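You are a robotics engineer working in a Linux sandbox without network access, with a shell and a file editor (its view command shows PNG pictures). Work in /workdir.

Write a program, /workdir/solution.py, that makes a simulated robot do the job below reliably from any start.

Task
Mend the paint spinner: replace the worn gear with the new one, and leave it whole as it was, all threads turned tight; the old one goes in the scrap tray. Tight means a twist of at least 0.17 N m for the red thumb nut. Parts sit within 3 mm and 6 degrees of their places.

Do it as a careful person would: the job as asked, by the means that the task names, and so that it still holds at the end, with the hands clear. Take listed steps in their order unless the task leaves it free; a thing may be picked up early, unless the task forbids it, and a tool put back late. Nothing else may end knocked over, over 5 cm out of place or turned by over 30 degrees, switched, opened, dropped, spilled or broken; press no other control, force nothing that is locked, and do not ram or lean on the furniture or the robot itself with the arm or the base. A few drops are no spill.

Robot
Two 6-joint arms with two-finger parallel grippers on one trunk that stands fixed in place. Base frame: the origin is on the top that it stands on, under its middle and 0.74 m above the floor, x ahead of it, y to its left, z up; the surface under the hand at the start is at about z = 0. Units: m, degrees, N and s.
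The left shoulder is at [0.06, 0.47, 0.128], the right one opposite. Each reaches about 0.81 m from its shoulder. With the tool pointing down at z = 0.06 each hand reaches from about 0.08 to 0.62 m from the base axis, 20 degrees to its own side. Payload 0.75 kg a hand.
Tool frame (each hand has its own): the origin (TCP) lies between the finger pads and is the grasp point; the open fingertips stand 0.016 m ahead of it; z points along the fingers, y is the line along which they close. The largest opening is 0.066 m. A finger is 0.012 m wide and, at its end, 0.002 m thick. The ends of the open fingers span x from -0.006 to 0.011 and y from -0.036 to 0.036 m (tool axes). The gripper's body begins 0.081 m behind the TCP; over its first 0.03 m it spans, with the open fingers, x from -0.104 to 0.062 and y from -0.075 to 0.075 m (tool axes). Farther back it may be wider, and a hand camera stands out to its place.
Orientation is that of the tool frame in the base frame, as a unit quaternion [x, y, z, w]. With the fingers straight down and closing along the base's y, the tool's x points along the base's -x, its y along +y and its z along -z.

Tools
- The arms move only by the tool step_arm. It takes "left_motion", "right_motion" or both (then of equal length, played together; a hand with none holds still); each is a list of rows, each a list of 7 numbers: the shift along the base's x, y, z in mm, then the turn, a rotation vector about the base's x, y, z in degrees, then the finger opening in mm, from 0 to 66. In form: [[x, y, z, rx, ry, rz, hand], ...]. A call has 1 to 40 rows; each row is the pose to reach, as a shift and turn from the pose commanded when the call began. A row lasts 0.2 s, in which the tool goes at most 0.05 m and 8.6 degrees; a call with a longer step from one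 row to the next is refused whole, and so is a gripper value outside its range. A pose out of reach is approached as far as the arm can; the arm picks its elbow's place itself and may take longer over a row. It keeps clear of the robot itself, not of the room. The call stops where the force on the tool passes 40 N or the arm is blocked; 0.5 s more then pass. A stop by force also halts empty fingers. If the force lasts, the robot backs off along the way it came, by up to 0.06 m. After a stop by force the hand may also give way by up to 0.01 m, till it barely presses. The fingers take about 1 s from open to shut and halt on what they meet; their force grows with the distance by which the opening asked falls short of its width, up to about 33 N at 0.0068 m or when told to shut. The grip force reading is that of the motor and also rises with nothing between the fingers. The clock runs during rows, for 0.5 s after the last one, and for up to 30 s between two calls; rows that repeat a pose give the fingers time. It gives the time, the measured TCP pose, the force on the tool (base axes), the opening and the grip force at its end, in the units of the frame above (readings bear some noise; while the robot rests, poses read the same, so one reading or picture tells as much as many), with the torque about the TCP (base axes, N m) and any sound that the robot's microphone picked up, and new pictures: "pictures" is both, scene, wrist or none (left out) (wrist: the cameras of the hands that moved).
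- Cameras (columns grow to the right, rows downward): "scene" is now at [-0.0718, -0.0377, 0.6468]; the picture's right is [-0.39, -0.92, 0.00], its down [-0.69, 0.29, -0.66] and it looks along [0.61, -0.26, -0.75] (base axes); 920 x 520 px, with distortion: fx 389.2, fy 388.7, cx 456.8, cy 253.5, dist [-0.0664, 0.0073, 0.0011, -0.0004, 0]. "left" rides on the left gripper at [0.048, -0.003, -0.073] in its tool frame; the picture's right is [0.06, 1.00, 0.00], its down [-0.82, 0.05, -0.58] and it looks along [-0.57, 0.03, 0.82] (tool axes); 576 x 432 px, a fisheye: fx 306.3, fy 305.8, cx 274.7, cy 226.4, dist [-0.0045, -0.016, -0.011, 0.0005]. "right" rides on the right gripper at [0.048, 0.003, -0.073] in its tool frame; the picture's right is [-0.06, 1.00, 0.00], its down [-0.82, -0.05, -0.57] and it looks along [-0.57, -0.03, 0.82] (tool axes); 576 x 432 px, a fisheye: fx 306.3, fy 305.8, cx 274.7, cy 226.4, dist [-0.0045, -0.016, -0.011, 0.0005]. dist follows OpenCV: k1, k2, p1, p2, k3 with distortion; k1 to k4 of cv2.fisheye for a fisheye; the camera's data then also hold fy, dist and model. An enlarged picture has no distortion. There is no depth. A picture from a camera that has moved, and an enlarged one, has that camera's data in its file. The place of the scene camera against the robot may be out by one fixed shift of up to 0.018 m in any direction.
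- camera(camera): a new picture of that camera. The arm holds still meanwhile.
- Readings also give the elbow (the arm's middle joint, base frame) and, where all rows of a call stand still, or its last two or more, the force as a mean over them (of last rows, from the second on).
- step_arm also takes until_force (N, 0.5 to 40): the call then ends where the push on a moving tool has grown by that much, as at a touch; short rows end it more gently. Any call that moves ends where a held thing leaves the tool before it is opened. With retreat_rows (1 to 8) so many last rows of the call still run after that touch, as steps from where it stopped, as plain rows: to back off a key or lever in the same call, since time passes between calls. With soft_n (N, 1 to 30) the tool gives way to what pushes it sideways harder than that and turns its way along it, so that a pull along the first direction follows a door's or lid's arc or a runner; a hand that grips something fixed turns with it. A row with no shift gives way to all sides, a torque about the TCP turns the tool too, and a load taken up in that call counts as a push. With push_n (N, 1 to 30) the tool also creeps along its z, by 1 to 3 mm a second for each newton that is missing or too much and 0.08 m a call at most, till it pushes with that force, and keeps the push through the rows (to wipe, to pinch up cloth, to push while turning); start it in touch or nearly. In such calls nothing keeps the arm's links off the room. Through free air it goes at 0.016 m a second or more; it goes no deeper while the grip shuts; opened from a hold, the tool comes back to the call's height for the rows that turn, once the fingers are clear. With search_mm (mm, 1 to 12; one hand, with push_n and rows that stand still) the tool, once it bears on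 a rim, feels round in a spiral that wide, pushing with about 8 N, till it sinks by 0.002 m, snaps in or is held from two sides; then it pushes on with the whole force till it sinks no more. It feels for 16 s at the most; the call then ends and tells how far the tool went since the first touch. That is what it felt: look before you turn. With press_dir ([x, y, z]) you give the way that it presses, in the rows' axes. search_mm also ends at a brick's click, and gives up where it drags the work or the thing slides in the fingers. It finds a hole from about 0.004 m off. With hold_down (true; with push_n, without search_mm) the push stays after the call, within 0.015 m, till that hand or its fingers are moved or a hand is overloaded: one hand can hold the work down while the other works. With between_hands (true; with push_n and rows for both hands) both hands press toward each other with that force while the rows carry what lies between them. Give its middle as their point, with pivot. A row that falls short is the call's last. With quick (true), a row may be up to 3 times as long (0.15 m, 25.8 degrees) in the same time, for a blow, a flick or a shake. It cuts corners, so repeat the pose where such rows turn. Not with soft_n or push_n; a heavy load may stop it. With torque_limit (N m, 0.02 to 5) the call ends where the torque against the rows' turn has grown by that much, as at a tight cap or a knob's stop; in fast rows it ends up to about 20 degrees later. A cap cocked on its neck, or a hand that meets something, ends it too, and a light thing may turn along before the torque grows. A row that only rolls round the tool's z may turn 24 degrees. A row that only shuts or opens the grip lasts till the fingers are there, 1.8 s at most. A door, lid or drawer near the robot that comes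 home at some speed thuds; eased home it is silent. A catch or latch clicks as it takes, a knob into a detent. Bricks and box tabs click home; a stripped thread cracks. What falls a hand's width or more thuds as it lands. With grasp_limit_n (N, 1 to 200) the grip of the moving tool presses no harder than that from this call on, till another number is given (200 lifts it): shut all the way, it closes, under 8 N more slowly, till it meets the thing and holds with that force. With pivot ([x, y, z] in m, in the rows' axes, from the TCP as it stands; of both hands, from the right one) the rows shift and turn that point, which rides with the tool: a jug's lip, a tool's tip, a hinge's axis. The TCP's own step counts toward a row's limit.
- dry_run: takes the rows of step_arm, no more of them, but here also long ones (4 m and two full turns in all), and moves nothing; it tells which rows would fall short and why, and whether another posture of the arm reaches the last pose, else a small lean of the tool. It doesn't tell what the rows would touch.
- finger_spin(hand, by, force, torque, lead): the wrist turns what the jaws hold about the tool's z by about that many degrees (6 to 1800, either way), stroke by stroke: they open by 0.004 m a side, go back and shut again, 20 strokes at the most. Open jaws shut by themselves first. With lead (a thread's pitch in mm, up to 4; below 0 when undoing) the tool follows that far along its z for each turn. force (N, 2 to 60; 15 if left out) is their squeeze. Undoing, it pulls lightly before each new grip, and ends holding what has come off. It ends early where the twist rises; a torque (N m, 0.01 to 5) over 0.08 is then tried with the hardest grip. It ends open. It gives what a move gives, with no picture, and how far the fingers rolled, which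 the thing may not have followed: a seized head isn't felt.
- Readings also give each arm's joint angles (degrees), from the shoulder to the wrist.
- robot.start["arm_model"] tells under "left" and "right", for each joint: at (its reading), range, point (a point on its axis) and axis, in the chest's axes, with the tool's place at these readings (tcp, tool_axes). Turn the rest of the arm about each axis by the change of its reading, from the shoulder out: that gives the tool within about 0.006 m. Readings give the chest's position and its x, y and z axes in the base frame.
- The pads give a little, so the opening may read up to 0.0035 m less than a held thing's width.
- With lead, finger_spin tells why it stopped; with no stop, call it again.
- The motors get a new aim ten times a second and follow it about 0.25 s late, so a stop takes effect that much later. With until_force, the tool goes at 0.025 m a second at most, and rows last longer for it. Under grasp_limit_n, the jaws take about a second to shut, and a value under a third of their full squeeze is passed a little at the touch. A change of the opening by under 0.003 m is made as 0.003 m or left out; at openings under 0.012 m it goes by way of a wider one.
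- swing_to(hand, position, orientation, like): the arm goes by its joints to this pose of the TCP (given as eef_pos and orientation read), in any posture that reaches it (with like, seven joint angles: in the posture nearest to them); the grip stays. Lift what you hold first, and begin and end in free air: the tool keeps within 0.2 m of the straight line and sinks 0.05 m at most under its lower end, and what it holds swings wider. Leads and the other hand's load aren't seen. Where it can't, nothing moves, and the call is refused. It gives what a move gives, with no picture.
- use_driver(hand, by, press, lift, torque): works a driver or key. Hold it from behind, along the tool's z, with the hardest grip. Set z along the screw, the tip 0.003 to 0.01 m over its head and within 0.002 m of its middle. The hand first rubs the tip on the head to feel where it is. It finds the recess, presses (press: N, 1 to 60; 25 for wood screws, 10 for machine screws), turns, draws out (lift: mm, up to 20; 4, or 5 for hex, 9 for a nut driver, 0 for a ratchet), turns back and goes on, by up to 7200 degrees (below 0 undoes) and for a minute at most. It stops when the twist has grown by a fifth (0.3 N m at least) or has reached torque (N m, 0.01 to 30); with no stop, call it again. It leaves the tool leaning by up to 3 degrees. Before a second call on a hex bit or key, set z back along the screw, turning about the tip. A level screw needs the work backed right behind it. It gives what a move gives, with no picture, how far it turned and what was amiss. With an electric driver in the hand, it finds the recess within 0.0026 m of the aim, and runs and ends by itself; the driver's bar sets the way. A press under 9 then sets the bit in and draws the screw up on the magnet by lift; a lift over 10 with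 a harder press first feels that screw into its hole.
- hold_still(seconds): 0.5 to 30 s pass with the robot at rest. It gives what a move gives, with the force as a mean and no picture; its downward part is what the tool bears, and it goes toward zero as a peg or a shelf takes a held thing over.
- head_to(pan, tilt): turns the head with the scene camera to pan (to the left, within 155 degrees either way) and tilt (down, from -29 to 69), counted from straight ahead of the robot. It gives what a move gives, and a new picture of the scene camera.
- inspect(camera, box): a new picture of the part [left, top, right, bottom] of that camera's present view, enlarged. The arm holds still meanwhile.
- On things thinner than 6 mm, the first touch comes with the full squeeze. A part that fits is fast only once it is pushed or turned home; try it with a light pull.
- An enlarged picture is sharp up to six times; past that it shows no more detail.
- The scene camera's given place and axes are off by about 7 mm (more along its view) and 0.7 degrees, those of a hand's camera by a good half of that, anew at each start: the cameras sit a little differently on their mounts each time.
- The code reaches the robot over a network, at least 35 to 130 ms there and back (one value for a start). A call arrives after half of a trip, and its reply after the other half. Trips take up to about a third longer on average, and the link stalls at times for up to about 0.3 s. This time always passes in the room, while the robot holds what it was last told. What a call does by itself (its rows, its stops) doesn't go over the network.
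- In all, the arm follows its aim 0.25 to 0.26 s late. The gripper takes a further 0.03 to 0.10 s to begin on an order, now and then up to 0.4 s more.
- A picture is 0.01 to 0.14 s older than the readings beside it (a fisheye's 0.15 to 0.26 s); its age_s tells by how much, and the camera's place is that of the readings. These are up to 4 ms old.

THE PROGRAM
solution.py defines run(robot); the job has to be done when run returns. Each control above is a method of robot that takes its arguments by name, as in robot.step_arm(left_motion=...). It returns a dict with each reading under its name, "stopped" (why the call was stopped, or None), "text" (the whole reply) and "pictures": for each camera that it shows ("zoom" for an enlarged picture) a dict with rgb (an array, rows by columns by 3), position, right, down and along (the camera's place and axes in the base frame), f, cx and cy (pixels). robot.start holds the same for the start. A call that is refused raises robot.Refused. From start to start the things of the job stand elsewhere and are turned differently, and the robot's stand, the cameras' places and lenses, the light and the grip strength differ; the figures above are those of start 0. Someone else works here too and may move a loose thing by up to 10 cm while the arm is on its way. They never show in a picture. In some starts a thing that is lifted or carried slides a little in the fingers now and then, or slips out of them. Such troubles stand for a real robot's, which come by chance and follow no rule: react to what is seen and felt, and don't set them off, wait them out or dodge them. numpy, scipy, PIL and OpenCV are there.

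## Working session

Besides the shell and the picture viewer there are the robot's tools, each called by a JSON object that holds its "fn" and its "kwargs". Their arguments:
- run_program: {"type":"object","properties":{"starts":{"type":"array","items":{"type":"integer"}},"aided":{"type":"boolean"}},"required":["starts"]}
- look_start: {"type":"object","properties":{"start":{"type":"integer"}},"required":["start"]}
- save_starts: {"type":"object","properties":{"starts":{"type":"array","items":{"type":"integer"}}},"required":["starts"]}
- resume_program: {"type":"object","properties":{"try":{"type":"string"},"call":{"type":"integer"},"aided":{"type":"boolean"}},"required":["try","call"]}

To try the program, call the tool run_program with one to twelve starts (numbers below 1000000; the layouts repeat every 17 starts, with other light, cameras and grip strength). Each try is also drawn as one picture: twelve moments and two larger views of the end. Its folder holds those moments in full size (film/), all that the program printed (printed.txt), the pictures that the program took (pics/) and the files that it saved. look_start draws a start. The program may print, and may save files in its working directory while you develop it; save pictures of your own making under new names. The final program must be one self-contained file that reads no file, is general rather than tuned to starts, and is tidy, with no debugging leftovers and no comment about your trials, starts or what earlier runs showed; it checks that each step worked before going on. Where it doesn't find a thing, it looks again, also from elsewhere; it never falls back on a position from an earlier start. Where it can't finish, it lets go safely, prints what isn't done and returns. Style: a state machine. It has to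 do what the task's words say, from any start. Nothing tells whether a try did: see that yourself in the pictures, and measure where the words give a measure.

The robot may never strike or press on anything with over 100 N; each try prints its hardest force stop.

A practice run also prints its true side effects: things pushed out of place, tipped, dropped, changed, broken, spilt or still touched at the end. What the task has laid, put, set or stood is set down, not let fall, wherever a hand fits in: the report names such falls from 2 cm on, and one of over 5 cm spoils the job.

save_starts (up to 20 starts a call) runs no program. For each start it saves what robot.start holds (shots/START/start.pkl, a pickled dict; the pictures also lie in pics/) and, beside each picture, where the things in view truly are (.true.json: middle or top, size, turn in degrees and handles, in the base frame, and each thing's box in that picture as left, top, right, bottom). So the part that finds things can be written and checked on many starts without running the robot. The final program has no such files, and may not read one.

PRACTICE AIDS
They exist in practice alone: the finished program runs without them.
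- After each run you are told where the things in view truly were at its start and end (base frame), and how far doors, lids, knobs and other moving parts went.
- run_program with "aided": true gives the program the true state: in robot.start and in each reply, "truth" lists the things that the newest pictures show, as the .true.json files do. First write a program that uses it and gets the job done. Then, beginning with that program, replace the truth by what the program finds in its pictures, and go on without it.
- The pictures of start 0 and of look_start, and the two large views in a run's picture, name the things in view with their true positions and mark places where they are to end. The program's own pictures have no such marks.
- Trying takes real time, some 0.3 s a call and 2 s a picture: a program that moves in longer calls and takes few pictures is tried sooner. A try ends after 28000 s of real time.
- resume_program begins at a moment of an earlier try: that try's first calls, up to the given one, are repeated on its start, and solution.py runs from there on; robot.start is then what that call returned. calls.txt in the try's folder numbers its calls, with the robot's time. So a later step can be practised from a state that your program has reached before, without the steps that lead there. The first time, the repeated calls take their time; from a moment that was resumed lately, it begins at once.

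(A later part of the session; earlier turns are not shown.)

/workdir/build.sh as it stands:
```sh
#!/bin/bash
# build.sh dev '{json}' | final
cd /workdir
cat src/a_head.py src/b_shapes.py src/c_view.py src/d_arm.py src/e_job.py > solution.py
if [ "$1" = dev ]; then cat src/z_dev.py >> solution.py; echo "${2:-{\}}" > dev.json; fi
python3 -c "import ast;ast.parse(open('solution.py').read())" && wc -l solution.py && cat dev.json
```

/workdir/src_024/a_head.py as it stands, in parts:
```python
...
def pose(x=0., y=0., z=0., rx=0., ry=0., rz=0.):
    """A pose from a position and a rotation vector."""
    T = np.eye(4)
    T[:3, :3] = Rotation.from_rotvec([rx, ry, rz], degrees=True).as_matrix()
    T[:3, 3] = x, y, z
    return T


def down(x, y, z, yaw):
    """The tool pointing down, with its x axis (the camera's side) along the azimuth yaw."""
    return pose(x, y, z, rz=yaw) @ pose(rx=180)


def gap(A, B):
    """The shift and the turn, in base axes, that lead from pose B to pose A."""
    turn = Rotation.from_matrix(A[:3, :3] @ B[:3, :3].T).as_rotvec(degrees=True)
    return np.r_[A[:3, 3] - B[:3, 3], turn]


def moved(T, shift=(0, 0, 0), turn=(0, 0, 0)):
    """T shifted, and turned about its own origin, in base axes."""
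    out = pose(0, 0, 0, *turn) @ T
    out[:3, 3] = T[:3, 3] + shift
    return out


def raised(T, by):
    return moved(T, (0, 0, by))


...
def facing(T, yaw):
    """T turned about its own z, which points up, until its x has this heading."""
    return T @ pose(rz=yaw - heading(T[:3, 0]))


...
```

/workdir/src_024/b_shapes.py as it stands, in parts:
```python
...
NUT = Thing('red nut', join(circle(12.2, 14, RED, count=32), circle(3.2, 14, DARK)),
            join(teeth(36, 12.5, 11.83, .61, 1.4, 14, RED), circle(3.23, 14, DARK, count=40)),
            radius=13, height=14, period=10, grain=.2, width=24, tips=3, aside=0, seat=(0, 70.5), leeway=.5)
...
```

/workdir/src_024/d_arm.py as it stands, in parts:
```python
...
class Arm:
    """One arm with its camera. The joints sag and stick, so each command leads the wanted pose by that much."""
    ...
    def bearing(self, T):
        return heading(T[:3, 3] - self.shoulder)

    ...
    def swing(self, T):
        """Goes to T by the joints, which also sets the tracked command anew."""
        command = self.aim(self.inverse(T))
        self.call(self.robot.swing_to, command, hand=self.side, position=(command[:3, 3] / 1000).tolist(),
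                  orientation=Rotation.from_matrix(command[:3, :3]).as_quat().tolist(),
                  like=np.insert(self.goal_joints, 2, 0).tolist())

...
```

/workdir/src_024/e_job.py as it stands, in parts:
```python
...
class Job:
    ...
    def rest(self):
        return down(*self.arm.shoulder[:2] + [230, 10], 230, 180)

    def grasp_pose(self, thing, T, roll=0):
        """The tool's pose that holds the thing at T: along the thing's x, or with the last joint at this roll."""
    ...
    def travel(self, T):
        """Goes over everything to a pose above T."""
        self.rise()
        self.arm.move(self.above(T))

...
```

```bash
cd /workdir && head -6 runs/025_start65/printed.txt | cut -c1-900; ls runs/025_start65/pics
```

```text
[4 10s]     move [ 71.2  34.4 128.4] e [-1.8  -1.6   1.4  -0.24 -0.08  0.35] w 65.9 F [-0.2, -8.9, -2.8]
{'stopped': None, 'text': "right hand would fall short: row 2, 3 (row 2: the arm would meet the robot's body; short by 0.033 m and 0.0 degrees; no clear posture reaches the last pose from here)", 'right hand would fall short': "row 2, 3 (row 2: the arm would meet the robot's body; short by 0.033 m and 0.0 degrees; no clear posture reaches the last pose from here)"}
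{'stopped': None, 'text': 'every row is in reach', 'every row is in reach': ''}
{'stopped': None, 'text': "clock: 11.9\nleft_eef_pos: [0.2494, 0.3303, 0.2195]\nleft_orientation: [0.259, 0.966, -0.001, 0.0]\nleft_ft_force: [1.6, -3.7, 1.2]\nleft_wrist_torque: [0.05, 0.01, 0.06]\nleft_width: 0.0659\nleft_gripper_force: 0.1\nleft_joint angles: [36.3, -23.4, 0.0, 114.9, 0.1, 88.5, 6.2]\nleft_elbow: [0.0079, 0.508, 0.4271]\nright_eef_pos: [0.0715, 0.0365, 0.075]\nright_orientation: [-0.7, 0.714, 0.006, 0.009]\nright_ft_force: [0.7, 1.3, 3.8]\nright_wrist_torque: [-0.1, 0.08, 0.13]\nright_width: 0.0461\nright_gripper_force: 0.1\nright_joint angles: [88.7, 32.6, 0.0, 71.6, -0.2, 74.6, -0.1]\nright_elbow: [0.0651, -0.2579, 0.3492]\nright hand out of reach, approached as far as the arm can: row 4 (row 4: the arm would meet the robot's body; short by 0.019 m and 0.0 degrees)\nright joints allow a turn about the tool's z of: [170.0, -80.0]\nchest position: [-0.0001, 0.0001, 0.
clock: 13.1
left_eef_pos: [0.2493, 0.3304, 0.2194]
000_left.json
000_left.png
000_right.json
000_right.png
000_scene.json
000_scene.png
011_scene.json
011_scene.png
```

View /workdir/runs/025_start65/pics/011_scene.png

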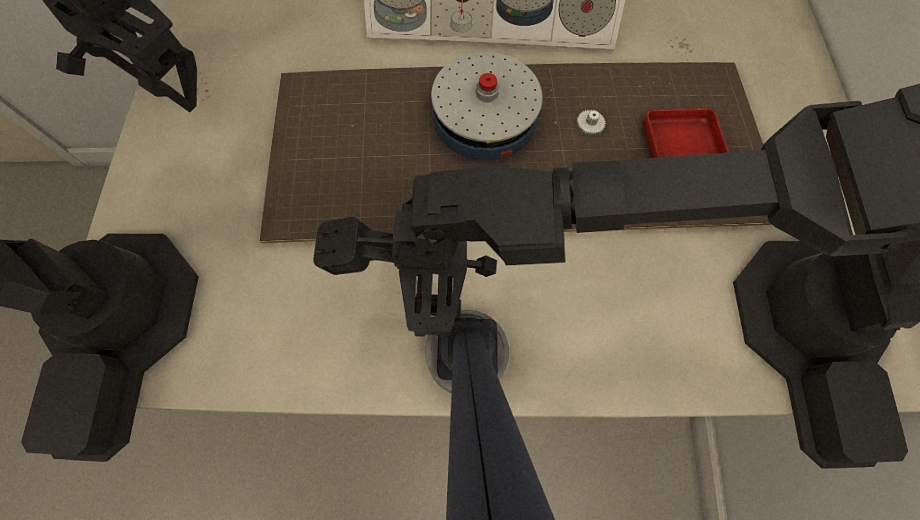

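```bash
cd /workdir && cat > s2.py <<'E'
Arm(job.robot, 'left').swing(down(250, 330, 220, 150))
arm.swing(job.rest())
job.level = 0
job.travel(job.grasp_pose(NUT, pose(170, -30, 0)))
def dry(*P):
    rows = [[*map(float, gap(T, arm.command)), 46.] for T in P]
    return job.robot.dry_run(right_motion=rows)['text']
t = time.time()
def cands(T, roll, lean):
    pads = facing(T @ pose(z=7), arm.bearing(T) + 180 - roll) @ pose(rx=180)
    pads = moved(pads, turn=(0, lean, 0))
    return pads @ pose(0, 0, -12)
for roll, lean in (0, 0), (90, 0), (-90, 0), (0, 15), (-90, 15):
    print('roll', roll, 'lean', lean)
    for y in 60, 20, -20, -60, -100, -140, -180:
        line = ''
        lo, hi = -100, 140
        why = ''
        for _ in range(6):
            x = (lo + hi) / 2
            G = cands(pose(x, y, 0), roll, lean)
            txt = dry(raised(G, 110), G)
            if 'every row' in txt: hi = x
            else: lo = x; why = txt[23:90]
        print('  y', y, 'x >', hi, why)
print(time.time() - t)
E
./build.sh dev '{"script":"/workdir/s2.py"}'
```

```text
1251 solution.py
{"script":"/workdir/s2.py"}
```

{"fn": "run_program", "kwargs": {"starts": [65]}}

```text
start 65: the program ran to its end; ended at 23 s after 213 calls; force stops 0; side effects: none; picture: runs/026_start65/film.png
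truly, at the start (base frame, m): paint spinner base middle [0.363, -0.027, 0.049], turned -69.0 degrees; new gear middle [0.356, -0.191, 0.019], turned 104.0 degrees; grey platter middle [0.363, -0.027, 0.068], turned -69.0 degrees; red thumb nut middle [0.363, -0.027, 0.085], turned -69.0 degrees; spinner scrap top [0.313, -0.328, 0.012], turned 4.0 degrees; scrap tray middle [0.313, -0.328, 0.021], turned 4.0 degrees; brown work board middle [0.322, -0.083, 0.004], turned -87.0 degrees; leaflet middle [0.617, -0.044, 0.133], turned -93.0 degrees
truly, at the end (base frame, m): paint spinner base middle [0.363, -0.027, 0.049], turned -69.0 degrees; new gear middle [0.356, -0.191, 0.019], turned 104.0 degrees; grey platter middle [0.363, -0.027, 0.068], turned -69.0 degrees; red thumb nut middle [0.363, -0.027, 0.085], turned -69.0 degrees; spinner scrap top [0.313, -0.328, 0.012], turned 4.0 degrees; brown work board middle [0.322, -0.083, 0.004], turned -87.0 degrees; scrap tray middle [0.313, -0.328, 0.021], turned 4.0 degrees; leaflet middle [0.617, -0.044, 0.133], turned -93.0 degrees
m would meet the robot's body; short by 0
  y -20 x > 106.25 hort: row 2 (row 2: the arm would meet the robot's body; short by 0
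  y -60 x > 91.25 hort: row 2 (row 2: the arm would meet the robot's body; short by 0
  y -100 x > 42.5 hort: row 2 (row 2: the arm would meet the robot's body; short by 0
  y -140 x > -28.75 hort: row 1, 2 (row 1: the arm would meet the robot's body; short b
  y -180 x > -96.25 
roll 90 lean 0
  y 60 x > 72.5 hort: row 2 (row 2: the arm would meet the robot's body; short by 0
  y 20 x > 83.75 hort: row 2 (row 2: the arm would meet the robot's body; short by 0
  y -20 x > 83.75 hort: row 2 (row 2: the arm would meet the robot's body; short by 0
  y -60 x > 72.5 hort: row 2 (row 2: the arm would meet the robot's body; short by 0
  y -100 x > 46.25 hort: row 2 (row 2: the arm would meet the robot's body; short by 0
  y -140 x > -96.25 
  y -180 x > -96.25 
roll -90 lean 0
  y 60 x > 72.5 hort: row 2 (row 2: the arm would meet the robot's body; short by 0
  y 20 x > 117.5 hort: row 2 (row 2: the arm would meet the robot's body; short by 0
  y -20 x > 121.25 hort: row 2 (row 2: the arm would meet the robot's body; short by 0
  y -60 x > 72.5 hort: row 2 (row 2: the arm would meet the robot's body; short by 0
  y -100 x > 46.25 hort: row 2 (row 2: the arm would meet the robot's body; short by 0
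  y -140 x > -51.25 hort: row 1, 2 (row 1: the arm would meet the robot's body; short b
  y -180 x > -96.25 
roll 0 lean 15
  y 60 x > 72.5 hort: row 2 (row 2: the arm would meet the robot's body; short by 0
  y 20 x > 95.0 hort: row 2 (row 2: the arm would meet the robot's body; short by 0
  y -20 x > 95.0 hort: row 2 (row 2: the arm would meet the robot's body; short by 0
  y -60 x > 68.75 hort: row 2 (row 2: the arm would meet the robot's body; short by 0
  y -100 x > 16.25 hort: row 2 (row 2: the arm would meet the robot's body; short by 0
  y -140 x > -70.0 hort: row 1, 2 (row 1: the arm would meet the robot's body; short b
  y -180 x > -96.25 
roll -90 lean 15
  y 60 x > 61.25 hort: row 2 (row 2: the arm would meet the robot's body; short by 0
  y 20 x > 80.0 hort: row 2 (row 2: the arm would meet the robot's body; short by 0
  y -20 x > 80.0 hort: row 2 (row 2: the arm would meet the robot's body; short by 0
  y -60 x > 61.25 hort: row 2 (row 2: the arm would meet the robot's body; short by 0
  y -100 x > 31.25 hort: row 2 (row 2: the arm would meet the robot's body; short by 0
  y -140 x > -96.25 
  y -180 x > -96.25 
76.33152031898499
```

```bash
cd /workdir; wc -l src/*; cat build.sh; cat ed.py; cat src/a_head*; cat src/d_arm*
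```

```text
   84 src/a_head.py
  123 src/b_shapes.py
  179 src/c_view.py
  232 src/d_arm.py
  543 src/e_job.py
   90 src/z_dev.py
 1251 total
#!/bin/bash
# build.sh dev '{json}' | final
cd /workdir
cat src/a_head.py src/b_shapes.py src/c_view.py src/d_arm.py src/e_job.py > solution.py
if [ "$1" = dev ]; then cat src/z_dev.py >> solution.py; echo "${2:-{\}}" > dev.json; fi
python3 -c "import ast;ast.parse(open('solution.py').read())" && wc -l solution.py && cat dev.json
def sub(f, a, b, n=1):
    s=open(f).read(); assert s.count(a)>=1, (f,a); open(f,'w').write(s.replace(a,b,n))
def between(f, a, b, new):
    s=open(f).read(); i=s.index(a); j=s.index(b,i); open(f,'w').write(s[:i]+new+s[j:])
H='src/a_head.py'; S='src/b_shapes.py'; V='src/c_view.py'; J='src/e_job.py'; A='src/d_arm.py'; Z='src/z_dev.py'
"""Mends the paint spinner: strips it, scraps the worn gear, fits the new one and builds it up again.

Lengths are in mm and angles in degrees. Poses are 4 x 4 matrices in the frame of the arm's readings.
"""
from contextlib import suppress
from dataclasses import dataclass
from enum import Enum, auto
from itertools import product

import cv2
import numpy as np
from numpy.linalg import inv, norm
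from scipy.optimize import least_squares
from scipy.spatial.transform import Rotation


# ---------------------------------------------------------------------------------------- poses

UP = np.array([0., 0., 1.])


def pose(x=0., y=0., z=0., rx=0., ry=0., rz=0.):
    """A pose from a position and a rotation vector."""
    T = np.eye(4)
    T[:3, :3] = Rotation.from_rotvec([rx, ry, rz], degrees=True).as_matrix()
    T[:3, 3] = x, y, z
    return T


def down(x, y, z, yaw):
    """The tool pointing down, with its x axis (the camera's side) along the azimuth yaw."""
    return pose(x, y, z, rz=yaw) @ pose(rx=180)


def gap(A, B):
    """The shift and the turn, in base axes, that lead from pose B to pose A."""
    turn = Rotation.from_matrix(A[:3, :3] @ B[:3, :3].T).as_rotvec(degrees=True)
    return np.r_[A[:3, 3] - B[:3, 3], turn]


def moved(T, shift=(0, 0, 0), turn=(0, 0, 0)):
    """T shifted, and turned about its own origin, in base axes."""
    out = pose(0, 0, 0, *turn) @ T
    out[:3, 3] = T[:3, 3] + shift
    return out


def raised(T, by):
    return moved(T, (0, 0, by))


def apply(T, points):
    return np.asarray(points, float) @ T[:3, :3].T + T[:3, 3]


def frame(axes, origin):
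    """A pose from three rounded axes and an origin in metres."""
    u, _, v = np.linalg.svd(np.array(axes, float).T)
    T = np.eye(4)
    T[:3, :3], T[:3, 3] = u @ v, np.array(origin) * 1000
    return T


def heading(vector):
    return np.degrees(np.arctan2(vector[1], vector[0]))


def facing(T, yaw):
    """T turned about its own z, which points up, until its x has this heading."""
    return T @ pose(rz=yaw - heading(T[:3, 0]))


def angle(a, b):
    return np.degrees(np.arctan2(norm(np.cross(a, b)), a @ b))


def wrap(value, period=360):
    return (value + period / 2) % period - period / 2


def span(half, step):
    count = int(round(half / step))
    return np.arange(-count, count + 1) * step


# ------------------------------------------------------------------------------------------ arm

class Setback(Exception):
    """A step did not work out."""


class Arm:
    """One arm with its camera. The joints sag and stick, so each command leads the wanted pose by that much."""

    JOINTS = [0, 1, 3, 4, 5, 6]
    SHAKE = np.array([.7, 1.1, .9, .5, .6, .8])
    HAND = 200          # from the wrist to the TCP
    STRETCH = 565       # the farthest that the wrist is sent from the shoulder
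    FOLD = 195          # the nearest that the wrist is sent to the shoulder's upright axis

    def __init__(self, robot, side):
        start, model = robot.start, robot.start['arm_model'][side]
        chest = frame(start['chest axes'], start['chest position'])
        self.robot, self.side = robot, side
        self.zero = np.array(model['at'])[self.JOINTS]
        self.points = apply(chest, 1000 * np.array(model['point'])[self.JOINTS])
        self.axes = np.array(model['axis'])[self.JOINTS] @ chest[:3, :3].T
        self.home = chest @ frame(model['tool_axes'], model['tcp'])
        self.shoulder = self.points[1]
        self.offset = np.zeros(6)       # how far the joints truly stand from their readings
        self.read(start)
        self.goal = self.command = self.pose
        self.goal_joints, self.slack, self.trim = self.joints, np.zeros(6), np.zeros(6)
        self.opening = 66
        self.lens = View(start['pictures'][side])
        self.mount = inv(self.pose) @ self.lens.pose

    # kinematics

    def forward(self, joints):
        """The tool's pose at these joint angles, and how it changes with each of them."""
        T, points, axes = np.eye(4), [], []
        turns = Rotation.from_rotvec(self.axes * (joints - self.zero)[:, None], degrees=True).as_matrix()
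        for point, axis, turn in zip(self.points, self.axes, turns):
            points.append(apply(T, point))
            axes.append(T[:3, :3] @ axis)
            T = T @ np.block([[turn, (point - turn @ point)[:, None]], [np.eye(4)[3]]])
        T = T @ self.home
        return T, np.c_[np.radians(np.cross(axes, T[:3, 3] - points)), axes].T

    def inverse(self, T, seed=None):
        """The joint angles for a pose, with the elbow up."""
        waist = self.bearing(T)
        joints = np.array([waist, 20, 80, 0, 80, wrap(waist + 180 - heading(T[:3, 0]))] if seed is None else seed)
        for _ in range(40):
            here, slopes = self.forward(joints)
            miss = gap(T, here)
            if abs(miss).max() < 1e-3:
                break
            change = np.linalg.solve(slopes.T @ slopes + 1e-3 * np.eye(6), slopes.T @ miss)
            joints = joints + change * min(1, 15 / abs(change).max())
        return joints

    def bearing(self, T):
        return heading(T[:3, 3] - self.shoulder)

    def reach(self, T):
        return norm((T[:3, 3] - self.shoulder)[:2])

    def swung(self, T, rise):
        """The pose that the shoulder alone makes of T in raising it by so much."""
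        turn = np.cross(T[:3, 3] - self.shoulder, [0, 0, 1]) * np.degrees(rise / self.reach(T) ** 2)
        return pose(*self.shoulder, *turn) @ pose(*-self.shoulder) @ T

    def leaned(self, T):
        """T with the fingers leaning outward or inward as far as it takes to reach it."""
        axis = np.cross(T[:3, 3] - self.shoulder, UP) / self.reach(T)
        for lean in sorted(span(50, 1), key=abs):
            L = moved(T, turn=axis * lean)
            wrist = apply(L, [0, 0, -self.HAND]) - self.shoulder
            if norm(wrist) < self.STRETCH and norm(wrist[:2]) > self.FOLD:
                return L
        raise Setback('a place is out of reach')

    # commands

    def read(self, reply):
        side = self.side
        tool = frame(Rotation.from_quat(reply[f'{side}_orientation']).as_matrix().T, reply[f'{side}_eef_pos'])
        self.joints = self.inverse(tool, np.array(reply[f'{side}_joint angles'])[self.JOINTS]) + self.offset
        self.pose = self.forward(self.joints)[0]
        self.width = 1000 * reply[f'{side}_width']
        self.twist = -self.pose[:3, 2] @ reply[f'{side}_wrist_torque']

    def lead(self, shake=0):
        """The command that brings the joints to their goal against sag and friction."""
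        reach = self.reach(self.goal) / 1000
        sag = np.array([0, 3.1 * reach - .35, .55, 0, 0, 0]) - self.trim
        friction = np.array([.28, 1.7 * reach, .5, .17, .22, .35])
        return self.forward(self.goal_joints - self.offset - sag + friction * self.slack + shake)[0]

    def aim(self, joints):
        self.slack = np.clip(self.slack + (joints - self.goal_joints) / .12, -1, 1)
        self.goal_joints, self.goal = joints, self.forward(joints)[0]
        return self.lead()

    def path(self, T, step):
        """The commands for a way to T that curves round the shoulder, in rows of at most step mm."""
        first, last = self.goal_joints, self.inverse(T)
        start, end = (np.array([self.bearing(P), self.reach(P), P[2, 3]]) for P in (self.goal, T))
        length = norm((end - start) * [np.radians(max(start[1], end[1])), 1, 1])
        turn = max(norm(gap(T, self.goal)[3:]), abs((last - first) @ [-1, 0, 0, 0, 0, 1]))
        count, commands = int(np.ceil(max(length / step, turn / 6.5, 1))), []
        for share in np.arange(1, count + 1) / count:
            bearing, reach, height = start + share * (end - start)
            between = self.forward(first + share * (last - first))[0]
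            between[:3, 3] = apply(pose(*self.shoulder[:2], rz=bearing), [reach, 0, height])
            commands.append(self.aim(self.inverse(between, self.goal_joints)))
        return commands

    def call(self, control, command, **arguments):
        """Runs a control that ends on this command. If it fails, the next move sets out from where the arm stands."""
        try:
            reply = control(**arguments)
        except self.robot.Refused as refusal:
            trouble = f'refused: {refusal}'
        else:
            self.read(reply)
            trouble = reply['stopped']
            self.command = self.forward(self.joints - self.offset)[0] if trouble else command
        if trouble:
            self.aim(self.joints)
            raise Setback(trouble)

    def play(self, rows, command, **options):
        motion = [[*map(float, row), float(self.opening)] for row in rows]
        self.call(self.robot.step_arm, command, **{f'{self.side}_motion': motion}, **options)

    def send(self, commands, **options):
        if len(commands) > 24:
            self.send(commands[:-24], **options)
        first, *rows = (gap(C, self.command) for C in commands[-24:])
        count = int(max(norm(first[:3]) / 48, norm(first[3:]) / 8.4)) + 1
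        self.play([first * (k + 1) / count for k in range(count)] + rows, commands[-1], **options)

    # moves

    def swing(self, T):
        """Goes to T by the joints, which also sets the tracked command anew."""
        command = self.aim(self.inverse(T))
        self.call(self.robot.swing_to, command, hand=self.side, position=(command[:3, 3] / 1000).tolist(),
                  orientation=Rotation.from_matrix(command[:3, :3]).as_quat().tolist(),
                  like=np.insert(self.goal_joints, 2, 0).tolist())

    def move(self, *poses, step=35):
        """Goes through the poses and comes to rest without straining against the joints' friction."""
        commands = [C for T in poses for C in self.path(T, step)]
        self.slack[:] = 0
        self.send(commands + commands[-1:] + [self.lead()] * 2)

    def press(self, T, step=4):
        """Goes toward T and keeps pushing if something is in the way."""
        self.send(self.path(T, step))

    def sink(self, height, step=4):
        """Presses down to this height by the shoulder alone, so that no other joint starts to slip."""
        self.press(self.swung(self.goal, height - self.goal[2, 3]), step)

    def relax(self):
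        """Stays where the tool is, pushing on nothing."""
        self.aim(self.joints)
        self.slack[:] = 0
        self.send([self.lead()])

    def settle(self, T, step=25):
        """Goes to T and shakes the joints loose, so that they come to rest in the middle of their friction."""
        commands = self.path(T, step)
        self.slack[:] = 0
        shakes = [self.lead(self.SHAKE * (1 - .08 * k) * (-1) ** k) for k in range(10)]
        self.send(commands + shakes + [self.lead()] * 2)
        self.trim = np.clip(self.trim + .4 * np.clip(self.goal_joints - self.joints, -.6, .6), -2, 2)

    def roll(self, to, advance=0., **options):
        """Turns the last joint alone to this angle, while the tool advances along its axis."""
        by, axis = to - self.goal_joints[5], self.command[:3, 2]
        shares = np.linspace(0, 1, int(np.ceil(abs(by) / 24 + .01)) + 1)[1:]
        self.goal, command = (T @ pose(z=advance, rz=by) for T in (self.goal, self.command))
        self.goal_joints = self.inverse(self.goal, [*self.goal_joints[:5], to])
        self.play([np.r_[axis * advance, axis * by] * share for share in shares], command, **options)

    def grip(self, opening, force=20):
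        self.opening = opening
        self.send([self.command], grasp_limit_n=force)

    # camera

    def calibrate(self, sights):
        """Fits the wrist's offsets and the camera's mount to sights of one level thing: (joints, pose in the camera)."""
        def places(v):
            return [self.forward(joints + np.r_[0, 0, 0, v[:3]])[0] @ pose(*v[3:9]) @ self.mount @ seen
                    for joints, seen in sights]

        def misses(v):
            level = pose(*v[9:12], rz=v[12])
            return np.concatenate([v[:9] / [2, 2, 3, 5, 5, .1, .6, .6, .6],
                                   *[gap(T, level) / np.repeat([.15, .06], 3) for T in places(v)]])

        first = places(np.zeros(9))[0]
        best = least_squares(misses, np.r_[np.zeros(9), first[:3, 3], heading(first[:3, 0])]).x
        self.mount = pose(*best[3:9]) @ self.mount
        self.offset[3:] += best[:3]
        self.joints = self.joints + np.r_[0, 0, 0, best[:3]]
        self.aim(self.joints)
        self.pose = self.goal
        view = self.look(apply(self.pose, [(0, -46, 16), (0, 46, 16)]))
        view.hidden[:] = 0
        shifts = np.array(list(product(span(1.5, .5), span(1, .5), span(20, .5)))) @ self.pose[:3, :3].T
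        (fingers, _), = view.peaks([self.pose], shifts, FINGER_TIPS, .4)
        fingers = inv(self.pose) @ view.fit(fingers, FINGER_TIPS, [.3, .3, 3, .05, .05, .05])
        self.mount = pose(z=-fingers[2, 3]) @ self.mount

    def look(self, points=None):
        """A view from the hand: enlarged round these points, or whole."""
        if points is None:
            view = View(self.robot.camera(camera=self.side)['pictures'][self.side])
        else:
            self.lens.pose = self.pose @ self.mount
            uv = self.lens.project(points)
            half = np.clip(np.ptp(uv, axis=0).max() / 2, 50, 200)
            middle = np.clip((uv.min(0) + uv.max(0)) / 2, half, self.lens.size - half)
            box = np.r_[middle - half, middle + half].astype(int).tolist()
            view = View(self.robot.inspect(camera=self.side, box=box)['pictures']['zoom'])
        view.pose = self.pose @ self.mount
        for hull in finger_hulls(self.width):
            view.hide(apply(self.pose, hull))
        return view
```

```bash
cd /workdir; cat src/e_job*
```

```text
# ------------------------------------------------------------------------------------------ job

class State(Enum):
    SURVEY = auto()
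    CALIBRATE = auto()
    DRAW_NEAR = auto()
    UNSCREW = auto()
    PICK = auto()
    PARK = auto()
    SCRAP = auto()
    FIT = auto()
    SCREW_ON = auto()
    TIGHTEN = auto()
    PUT_BACK = auto()
    LEAVE = auto()
    RECOVER = auto()
    GIVE_UP = auto()
    DONE = auto()


class Job:
    """The state machine. Each state is a method that checks its own result and returns the next state."""

    WORK_REACH = 515    # the farthest from the shoulder that the hand works upright over the spinner
    STROKE = 160        # how far the last joint turns either way on the nut
    THREAD = 6          # the length of the nut's thread, with a pitch of 1
    TIGHT = .17         # the least twist in N m that counts as tight
    CLEAR = 127         # how high over the board the tool travels
    PATIENCE = 14       # how many setbacks it puts up with
    POLE = (-40, 0)     # the robot's own neck

    def __init__(self, robot):
        self.robot, self.arm = robot, Arm(robot, 'right')
        self.plan = [(NUT, State.PARK), (PLATTER, State.PARK), (BRIDGE, State.PARK), (BLACK, State.PARK),
                     (WORN, State.SCRAP), (NEW, State.FIT), (BLACK, State.FIT), (BRIDGE, State.FIT),
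                     (PLATTER, State.FIT), (NUT, State.FIT)]
        self.mounted = {WORN, BLACK, BRIDGE, PLATTER, NUT}
        self.place = {}             # where each loose thing was last seen
        self.held = None            # the thing in the hand
        self.hold = None            # its pose in the tool's frame
        self.board = None
        self.origin = None          # where the spinner belongs
        self.scene_shift = np.zeros(3)
        self.level = 8              # the height of the board's top
        self.failed = None          # the state of the last setback
        self.retried = False        # whether the held part has been tried twice in this grip

    def run(self):
        state, setbacks = State.SURVEY, 0
        while state is not State.DONE:
            try:
                state = getattr(self, state.name.lower())()
            except (Setback, self.robot.Refused) as setback:
                print(f'{state.name}: {setback}')
                setbacks += 1
                self.failed = self.failed if state is State.RECOVER else state
                state = State.RECOVER if setbacks <= self.PATIENCE else State.GIVE_UP

    # states

    def survey(self):
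        """Gets both arms out of the way and finds the things from the head."""
        Arm(self.robot, 'left').swing(down(250, 330, 220, 150))
        self.arm.swing(self.rest())
        for pan, tilt in (-15, 60), (-35, 55), (5, 55):
            view = self.overview(pan, tilt)
            found = {thing: spot(view, thing, pose(330, -150, z), 300) for thing, z in ((PLATTER, 58), (NEW, 8), (TRAY, 8))}
            (self.board, score), = view.peaks([pose(340, -70, rz=a) for a in span(8, 1)], level_grid(140, 4), BOARD_RIM, 3)
            if all(found.values()) and score > .4:
                self.place = {thing: poses[0] for thing, poses in found.items()}
                return State.CALIBRATE
        raise Setback('the things are not all in sight')

    def calibrate(self):
        """Finds how the hand and its camera truly stand, from several views of the platter."""
        arm, expected, sights = self.arm, self.place[PLATTER], []
        over = self.above(self.grasp_pose(PLATTER, self.find(PLATTER)))
        for roll, side in (-120, 0), (120, 0), (0, 45), (0, -45):
            arm.roll(roll)
            arm.move(over @ pose(abs(side) / 2, side, rz=roll))
            view = arm.look(PLATTER.hull(self.place[PLATTER], 15))
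            sights.append((arm.joints, inv(view.pose) @ self.measure(PLATTER, self.place[PLATTER], view=view, spread=25)))
        arm.move(over)
        arm.calibrate(sights)
        platter = self.find(PLATTER)
        self.origin, self.level = platter[:2, 3].copy(), platter[2, 3] - PLATTER.seat[1]
        shift = (platter - expected)[:3, 3] * [1, 1, 0]
        if norm(shift) < 40:
            self.scene_shift = shift
            self.board, self.place[NEW], self.place[TRAY] = (moved(T, shift) for T in (self.board, self.place[NEW], self.place[TRAY]))
        return State.DRAW_NEAR

    def draw_near(self):
        """Slides the spinner over the board to where the hand can work on it upright."""
        for _ in range(3):
            if self.arm.reach(self.find_spinner()) <= self.WORK_REACH:
                return State.UNSCREW
            self.slide(self.work_place())
        raise Setback('the spinner does not come within reach')

    def unscrew(self):
        """Turns the nut back, stroke by stroke, until it rests loose on the spindle."""
        arm = self.arm
        self.reach_for_nut(self.STROKE)
        rise = self.nut_rise()
        for _ in range(12):
            self.close_on(NUT, 25)
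            arm.roll(-self.STROKE, -self.STROKE / 180)
            arm.grip(NUT.width + 10)
            arm.roll(self.STROKE if rise < self.THREAD - .6 else 0)
            if rise >= self.THREAD - .6:
                self.rise()
                return State.PICK
            rise = self.nut_rise()
        raise Setback('the nut does not come loose')

    def pick(self):
        """Takes the next part off the spinner or from the table."""
        (thing, then), arm = self.plan[0], self.arm
        if thing in self.mounted:
            self.find_spinner()
            self.place[thing] = self.seat(thing)
        elif not self.on_spinner(self.place[thing]):
            self.find_spinner()
        self.reach_for(thing, self.grasp_pose(thing, self.find(thing)), 1.2)
        self.close_on(thing)
        self.held, self.hold, self.retried = thing, inv(arm.pose) @ self.place[thing], False
        if thing is self.marker:
            self.place.setdefault(BASE, self.place[PLATTER] @ pose(z=-PLATTER.seat[1]))
        self.mounted.discard(thing)
        self.rise(5 if self.on_spinner(self.place[thing]) else 12)
        self.check_hold()
        return then

    def park(self):
        """Lays the part on a free spot."""
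        thing = self.held
        self.lay_down(self.free_place(thing))
        self.measure(thing, self.place[thing])
        return self.next_part()

    def scrap(self):
        """Lays the worn gear in the middle of the tray."""
        tray = self.find(TRAY)
        self.lay_down(pose(*tray[:3, 3] + 4 * UP, rz=self.arm.bearing(tray) + 180))
        gear, tray = (self.measure(thing, self.place[thing]) for thing in (WORN, TRAY))
        if abs((inv(tray) @ gear)[:2, 3]).max() > 32:
            raise Setback('the worn gear is not in the tray')
        return self.next_part()

    def fit(self):
        """Threads the part over its pin and takes it down to its seat."""
        thing, arm = self.held, self.arm
        loose = pose(z=self.THREAD * (thing is NUT))

        def entry():
            self.check_hold()
            if thing is not PLATTER:
                self.measure(self.marker, self.place[self.marker])
            return self.seat(thing) @ pose(z=thing.pin - thing.seat[1]) @ inv(self.hold)

        if self.retried and thing is not PLATTER:
            self.find_spinner()
        self.travel(self.seat(thing) @ inv(self.hold))
        tip = entry()
        if angle(self.hold[:3, 2], -UP) > 10:
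            return self.regrip()
        tip = self.home_in(tip, entry, 8, thing.leeway, 0 if thing.round else thing.radius)
        arm.sink(tip[2, 3] - 7)
        if arm.pose[2, 3] > tip[2, 3] - 4:
            arm.sink(tip[2, 3] - 11)
        self.check_hold()
        part = inv(self.seat(thing)) @ arm.pose @ self.hold
        if part[2, 3] + thing.seat[1] > thing.pin - 2.5 or angle(part[:3, 2], UP) > 8:
            raise Setback(f'the {thing.name} missed its pin')
        self.bed(self.seat(thing) @ loose)
        self.let_go()
        seat = self.seat(thing) @ loose
        self.mounted.add(thing)
        for _ in range(2):
            if thing is not PLATTER:
                self.measure(self.marker, self.place[self.marker])
                seat = self.seat(thing) @ loose
            off = inv(seat) @ self.measure(thing, seat)
            if norm(off[:3, 3]) < 2.5 and angle(off[:3, 2], UP) < 4:
                return self.next_part()
        raise Setback(f'the {thing.name} does not sit right')

    def screw_on(self):
        """Runs the nut down in whole strokes, for as long as none of them can reach the end of the thread."""
        arm = self.arm
        self.reach_for_nut(-self.STROKE)
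        for _ in range(9):
            rise = self.nut_rise()
            if rise < 2.2:
                return State.TIGHTEN
            push = 3 * (rise > self.THREAD - 1)
            self.close_on(NUT, 8)
            arm.roll(self.STROKE, push + self.STROKE / 180, torque_limit=.15)
            arm.grip(NUT.width + 10)
            arm.roll(-self.STROKE, -push)
        raise Setback('the nut does not run down')

    def tighten(self):
        """Turns the nut on by a few degrees at a time until the twist, less the wrist's friction, is ample."""
        arm, twists = self.arm, [.1] * 9
        self.reach_for_nut(-self.STROKE)
        for _ in range(4):
            self.close_on(NUT, 28)
            turn = 3
            while arm.goal_joints[5] < self.STROKE:
                arm.roll(arm.goal_joints[5] + turn, turn / 360)
                twists.append(arm.twist)
                strain = np.array(twists) - np.median(twists)
                if strain[-3:].min() > 1.4 * self.TIGHT or strain[-8:].min() > 1.1 * self.TIGHT:
                    self.let_go()
                    if self.nut_rise() > 1.2:
                        raise Setback('the nut has stuck short of the platter')
                    print(f'The nut has taken a twist of {strain[-3:].mean():.2f} N m.')
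                    return State.PUT_BACK
                turn = 12 if strain[-1] < .1 else 3
            arm.grip(NUT.width + 10)
            arm.roll(-self.STROKE)
        raise Setback('the nut does not get tight')

    def put_back(self):
        """Slides the spinner back to where it stood."""
        for leeway in 18, 25, 32:
            if norm(self.find_spinner()[:2, 3] - self.origin) < leeway:
                return State.LEAVE
            self.slide(self.origin)
        raise Setback('the spinner does not come back to its place')

    def leave(self):
        self.rise()
        self.arm.move(self.rest())
        print('The spinner is mended.')
        return State.DONE

    def recover(self):
        """Gets the hand clear after a setback, and tells which state to go on with."""
        arm = self.arm
        if self.held and arm.width < self.held.width - 4:
            self.note_loss()
        if self.held:
            self.rise(5)
        else:
            self.let_go()
        arm.swing(arm.goal)
        if not self.held:
            return State.PICK if self.failed in (State.PARK, State.SCRAP, State.FIT) else self.failed
        if self.failed is State.FIT and self.retried:
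            return self.regrip()
        self.retried = True
        return self.plan[0][1]

    def give_up(self):
        """Sets down what the hand holds, gets clear and tells what is left to do."""
        with suppress(Setback, self.robot.Refused):
            if self.held and self.arm.width > self.held.width - 4:
                self.lay_down(self.free_place(self.held))
            self.let_go()
            self.arm.move(self.rest())
        left = [f'{then.name.lower()} the {thing.name}' for thing, then in self.plan]
        left += ['tighten the nut'] * (self.failed not in (State.PUT_BACK, State.LEAVE))
        if self.origin is not None and norm(self.place[self.marker][:2, 3] - self.origin) > 32:
            left += ['put the spinner back']
        print('Not done: ' + ', '.join(left or ['move the hand clear']) + '.')
        return State.DONE

    # the spinner

    @property
    def marker(self):
        """The thing that shows where the spinner is."""
        return PLATTER if PLATTER in self.mounted else BASE

    def find_spinner(self):
        """Measures the spinner. If someone else has moved it, it belongs where they put it."""
        last = self.place[self.marker]
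        jump = (self.find(self.marker) - last)[:2, 3]
        if norm(jump) > 30:
            self.origin += jump
        return self.place[self.marker]

    def on_spinner(self, T):
        return norm((T - self.place[self.marker])[:2, 3]) < BASE.radius

    def seat(self, thing):
        """The thing's place in the spinner."""
        return self.place[self.marker] @ pose(thing.seat[0], 0, thing.seat[1] - self.marker.seat[1])

    def nut_rise(self):
        """How far the nut stands above the platter's hub."""
        platter = self.measure(PLATTER, self.place[PLATTER])
        return (inv(platter) @ self.measure(NUT, self.place[NUT]))[2, 3] - PLATTER.height

    def reach_for_nut(self, roll):
        """Brings the open fingers round the nut on its spindle, with the last joint at this roll."""
        self.find_spinner()
        self.reach_for(NUT, self.grasp_pose(NUT, self.measure(NUT, self.seat(NUT), spread=12), roll), .8)

    def work_place(self):
        """A spot on the board within reach to which the spinner has a free way."""
        here, shoulder = self.place[PLATTER][:2, 3], self.arm.shoulder[:2]
        places = here + level_grid(200, 5)[:, :2]
        places = places[norm(places - shoulder, axis=1) < self.WORK_REACH - 10]
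        room = [self.over_board(places) - 10, self.WORK_REACH + 70 - norm(places - shoulder, axis=1)]
        for thing, share in product((NEW, TRAY), (.5, 1)):
            between = here + share * (places - here)
            room.append(norm(between - self.place[thing][:2, 3], axis=1) - thing.radius - 25)
        return places[np.argmax(np.minimum(np.min(room, 0), 95) - .05 * norm(places - here, axis=1))]

    def slide(self, to):
        """Slides the whole spinner by the platter's hub. The arm gives way most sideways, so there it leads most."""
        arm, here = self.arm, self.place[PLATTER]
        far = max(here, moved(here, np.r_[to - here[:2, 3], 0]), key=arm.reach)
        self.reach_for(PLATTER, moved(self.grasp_pose(PLATTER, far), (here - far)[:3, 3] + [0, 0, 2]), 2.5)
        self.close_on(PLATTER, 25)
        grasp, hold, lead = arm.goal, inv(arm.pose) @ self.place[PLATTER], 25
        for _ in range(12):
            before, left = arm.pose, np.r_[to - self.place[PLATTER][:2, 3], 0]
            if norm(left) < 10:
                break
            way, sideways = left / norm(left), np.cross(UP, before[:3, 3] - arm.shoulder) / arm.reach(before)
            push = way * min(norm(left) + 5, 40) + sideways * (way @ sideways) * lead
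            try:
                arm.press(moved(grasp, (before - grasp)[:3, 3] * [1, 1, 0] + push), step=8)
            finally:
                self.place[PLATTER] = arm.pose @ hold
            if norm(gap(arm.pose, before)[:2]) < 4:
                lead = min(lead + 8, 50)
        self.let_go()

    # finding

    def measure(self, thing, *guesses, view=None, spread=8):
        """Measures a thing near one of the guesses with the hand's camera, and notes its place."""
        view = view or self.arm.look(thing.hull(guesses[0], spread))
        if self.held not in (None, thing):
            view.hide(self.held.hull(self.arm.pose @ self.hold, 2))
        T = locate(view, thing, guesses, spread)
        if T is None:
            raise Setback(f'the {thing.name} is not where it should be')
        self.place[thing] = T
        return T

    def find(self, thing):
        """Brings the hand over a thing and measures it, looking around for it if need be."""
        for guess in self.guesses(thing):
            if self.arm.reach(guess) < 680:
                self.travel(self.grasp_pose(thing, guess))
                with suppress(Setback):
                    return self.measure(thing, guess, spread=30)
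        raise Setback(f'the {thing.name} is nowhere to be seen')

    def guesses(self, thing):
        """Where the thing may be: its last place, then what the head sees, then what the hand sees from high up."""
        arm, last = self.arm, self.place[thing]
        yield last
        heights = [last[2, 3], self.level][:1 + (last[2, 3] > self.level + 12)]
        middles = [pose(*last[:2, 3], height, rz=heading(last[:3, 0])) for height in heights]
        arm.move(self.rest())
        x, y = last[:2, 3] - self.POLE
        view = self.overview(heading([x, y]), min(65, heading([np.hypot(x, y), 650])))
        for middle in middles:
            yield from spot(view, thing, middle, 200)
        for yaw in arm.bearing(last) + np.array([180, 90, 270]):
            self.rise()
            arm.move(arm.leaned(down(*last[:2, 3], 230, yaw) @ pose(x=90)))
            view = arm.look()
            for middle in middles:
                yield from spot(view, thing, middle, 160, count=2)

    def overview(self, pan, tilt):
        view = View(self.robot.head_to(pan=float(pan), tilt=float(tilt))['pictures']['scene'])
        view.pose = moved(view.pose, self.scene_shift)
        return view

    def over_board(self, places):
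        """How far inside the board's rim these places lie."""
        local = apply(inv(self.board), np.c_[places, np.zeros(len(places))])
        return (abs(BOARD_RIM[:, :2]).max(0) - abs(local[:, :2])).min(1)

    def free_place(self, thing):
        """A flat spot near the spinner with room for the thing, and none that a big part will need."""
        places, shoulder = level_grid(400, 10)[:, :2] + [250, -150], self.arm.shoulder[:2]
        on_board = self.over_board(places) > 0
        detour = norm(places - self.place[self.marker][:2, 3], axis=1)
        taken = [disc for other, T in self.place.items() if other is not thing for disc in other.discs(T)]
        taken += [(self.POLE, 70), (shoulder, 110)]

        def merit(part, yaw):
            room = [norm(places - shoulder, axis=1) - 190, 520 - norm(places - shoulder, axis=1)]
            for offset, radius in part.discs(pose(rz=yaw)):
                at = places + offset
                room += [np.where(on_board, 35 + self.over_board(at), 15 - self.over_board(at)) - radius,
                         at[:, 0] + 70 - radius, 500 - at[:, 0] - radius, at[:, 1] + 590 - radius]
                room += [norm(at - middle, axis=1) - size - radius for middle, size in taken]
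            return np.minimum(np.min(room, 0), 40) - .03 * detour

        for part in [big for big in (PLATTER, BRIDGE) if big in self.mounted] + [thing]:
            yaw = max(-90, 180, key=lambda turn: merit(part, turn).max())
            best = merit(part, yaw).argmax()
            T = pose(*places[best], self.level - 8 * (not on_board[best]), rz=yaw)
            taken += part.discs(T)
        return T

    # handling

    def rest(self):
        return down(*self.arm.shoulder[:2] + [230, 10], 230, 180)

    def grasp_pose(self, thing, T, roll=0):
        """The tool's pose that holds the thing at T: along the thing's x, or with the last joint at this roll."""
        arm = self.arm
        pads = T @ pose(z=thing.tips + 4)
        if thing in (PLATTER, NUT) or thing.period < 180 and not self.on_spinner(T):
            pads = facing(pads, arm.bearing(T) + 180 - roll)
        pads = raised(arm.leaned(raised(pads @ pose(rx=180), 30)), -30)
        return pads @ pose(-thing.aside, 0, -12)

    def above(self, T):
        return self.arm.leaned(T @ pose(z=min(0, T[2, 3] - self.level - self.CLEAR)))

    def rise(self, step=20):
        way = self.level + self.CLEAR - self.arm.goal[2, 3]
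        if way > 10:
            self.arm.move(self.arm.leaned(raised(self.arm.goal, way)), step=step)

    def travel(self, T):
        """Goes over everything to a pose above T."""
        self.rise()
        self.arm.move(self.above(T))

    def home_in(self, T, look_again, height, leeway, lever=0):
        """Comes to rest where the shoulder alone will lower the tool into T, which look_again measures anew."""
        arm = self.arm

        def miss():
            off = gap(T, arm.swung(arm.pose, T[2, 3] - arm.pose[2, 3]))
            return max(norm(off[:2]) + lever * np.radians(abs(off[5])) / 2, norm(off[3:5]) * leeway)

        for attempt in range(20):
            arm.settle(arm.swung(T, height))
            enough = leeway * (1 + attempt / 15)
            if attempt == 0 or miss() < enough:
                T = look_again()
                if miss() < enough:
                    return T
        raise Setback('the hand does not come to rest on its mark')

    def reach_for(self, thing, G, leeway):
        """Brings the open fingers round the thing, into the pose G."""
        arm = self.arm
        offset = inv(self.place[thing]) @ G
        arm.opening = thing.width + 22
        self.travel(G)
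        G = self.home_in(G, lambda: self.measure(thing, self.place[thing]) @ offset, thing.height - thing.tips + 6, leeway)
        arm.sink(G[2, 3] + 1, step=6)
        for _ in range(3):
            if G[2, 3] + 1 < arm.pose[2, 3] < arm.goal[2, 3] + 7:
                arm.sink(arm.goal[2, 3] + G[2, 3] - arm.pose[2, 3])
        if arm.pose[2, 3] > G[2, 3] + 3:
            raise Setback(f'the fingers do not get round the {thing.name}')
        arm.relax()

    def close_on(self, thing, force=20):
        self.arm.grip(0, force)
        if not -3 < self.arm.width - thing.width < 2:
            raise Setback(f'the fingers have not got the {thing.name}')

    def feel_hold(self):
        if self.arm.width < self.held.width - 4:
            raise Setback(f'the {self.held.name} has slipped out')

    def note_loss(self):
        """Notes where the thing that has slipped out will have come down."""
        thing, T = self.held, self.arm.pose @ self.hold
        fallen = pose(*T[:2, 3], self.level, rz=heading(T[:3, 0]))
        self.place[thing], self.held = self.seat(thing) if self.on_spinner(T) else fallen, None

    def check_hold(self):
        """Measures how the thing sits in the fingers; it may have tipped about the line between them."""
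        thing, arm = self.held, self.arm
        self.feel_hold()
        last, pads = self.place[thing], pose(2.5, 0, 12)
        tipped = [arm.pose @ pads @ pose(ry=pitch) @ inv(pads) @ self.hold for pitch in (0, 9, -9, 18, -18, 27, -27)]
        hold = inv(arm.pose) @ self.measure(thing, *tipped)
        turn = heading(hold[:3, 0])
        self.place[thing], self.hold = last, hold @ pose(rz=turn - wrap(turn, thing.period))

    def bed(self, seat):
        """Takes the held part down its pin, rocking it where teeth or posts hold it up."""
        thing, arm = self.held, self.arm
        before, stalls = np.inf, 0
        while stalls < 6:
            height = (inv(seat) @ arm.pose @ self.hold)[2, 3]
            stalls = stalls + 1 if height > before - 1.5 else 0
            if height < (2.5 if stalls else .5):
                return
            rock = np.degrees(2 / thing.radius) * (-1) ** stalls * (stalls > 0)
            arm.press(seat @ pose(z=max(height - 10, -5), rz=rock) @ inv(self.hold))
            before = min(before, height)
        raise Setback(f'the {thing.name} does not come down on its seat')

    def lay_down(self, place):
        """Carries the held thing to this place and lowers it until it is borne."""
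        thing, arm = self.held, self.arm
        self.travel(place @ inv(self.hold))
        with suppress(Setback):
            self.check_hold()
        self.feel_hold()
        T = place @ inv(self.hold)
        arm.move(raised(T, 9))
        for height in range(5, -22, -3):
            before = arm.pose[2, 3]
            arm.press(raised(T, height))
            if before - arm.pose[2, 3] < 1.3 and arm.pose[2, 3] - arm.goal[2, 3] > 3.5:
                return self.let_go()
        raise Setback(f'nothing bears the {thing.name}')

    def let_go(self):
        arm = self.arm
        arm.relax()
        if self.held:
            self.place[self.held], self.held = arm.pose @ self.hold, None
        arm.grip(min(66, arm.width + 22))
        self.rise()

    def regrip(self):
        """Has the held part laid down and taken afresh."""
        self.plan.insert(0, (self.held, State.PARK))
        return State.PARK

    def next_part(self):
        self.plan.pop(0)
        return State.PICK if self.plan else State.SCREW_ON


def run(robot):
    Job(robot).run()
```

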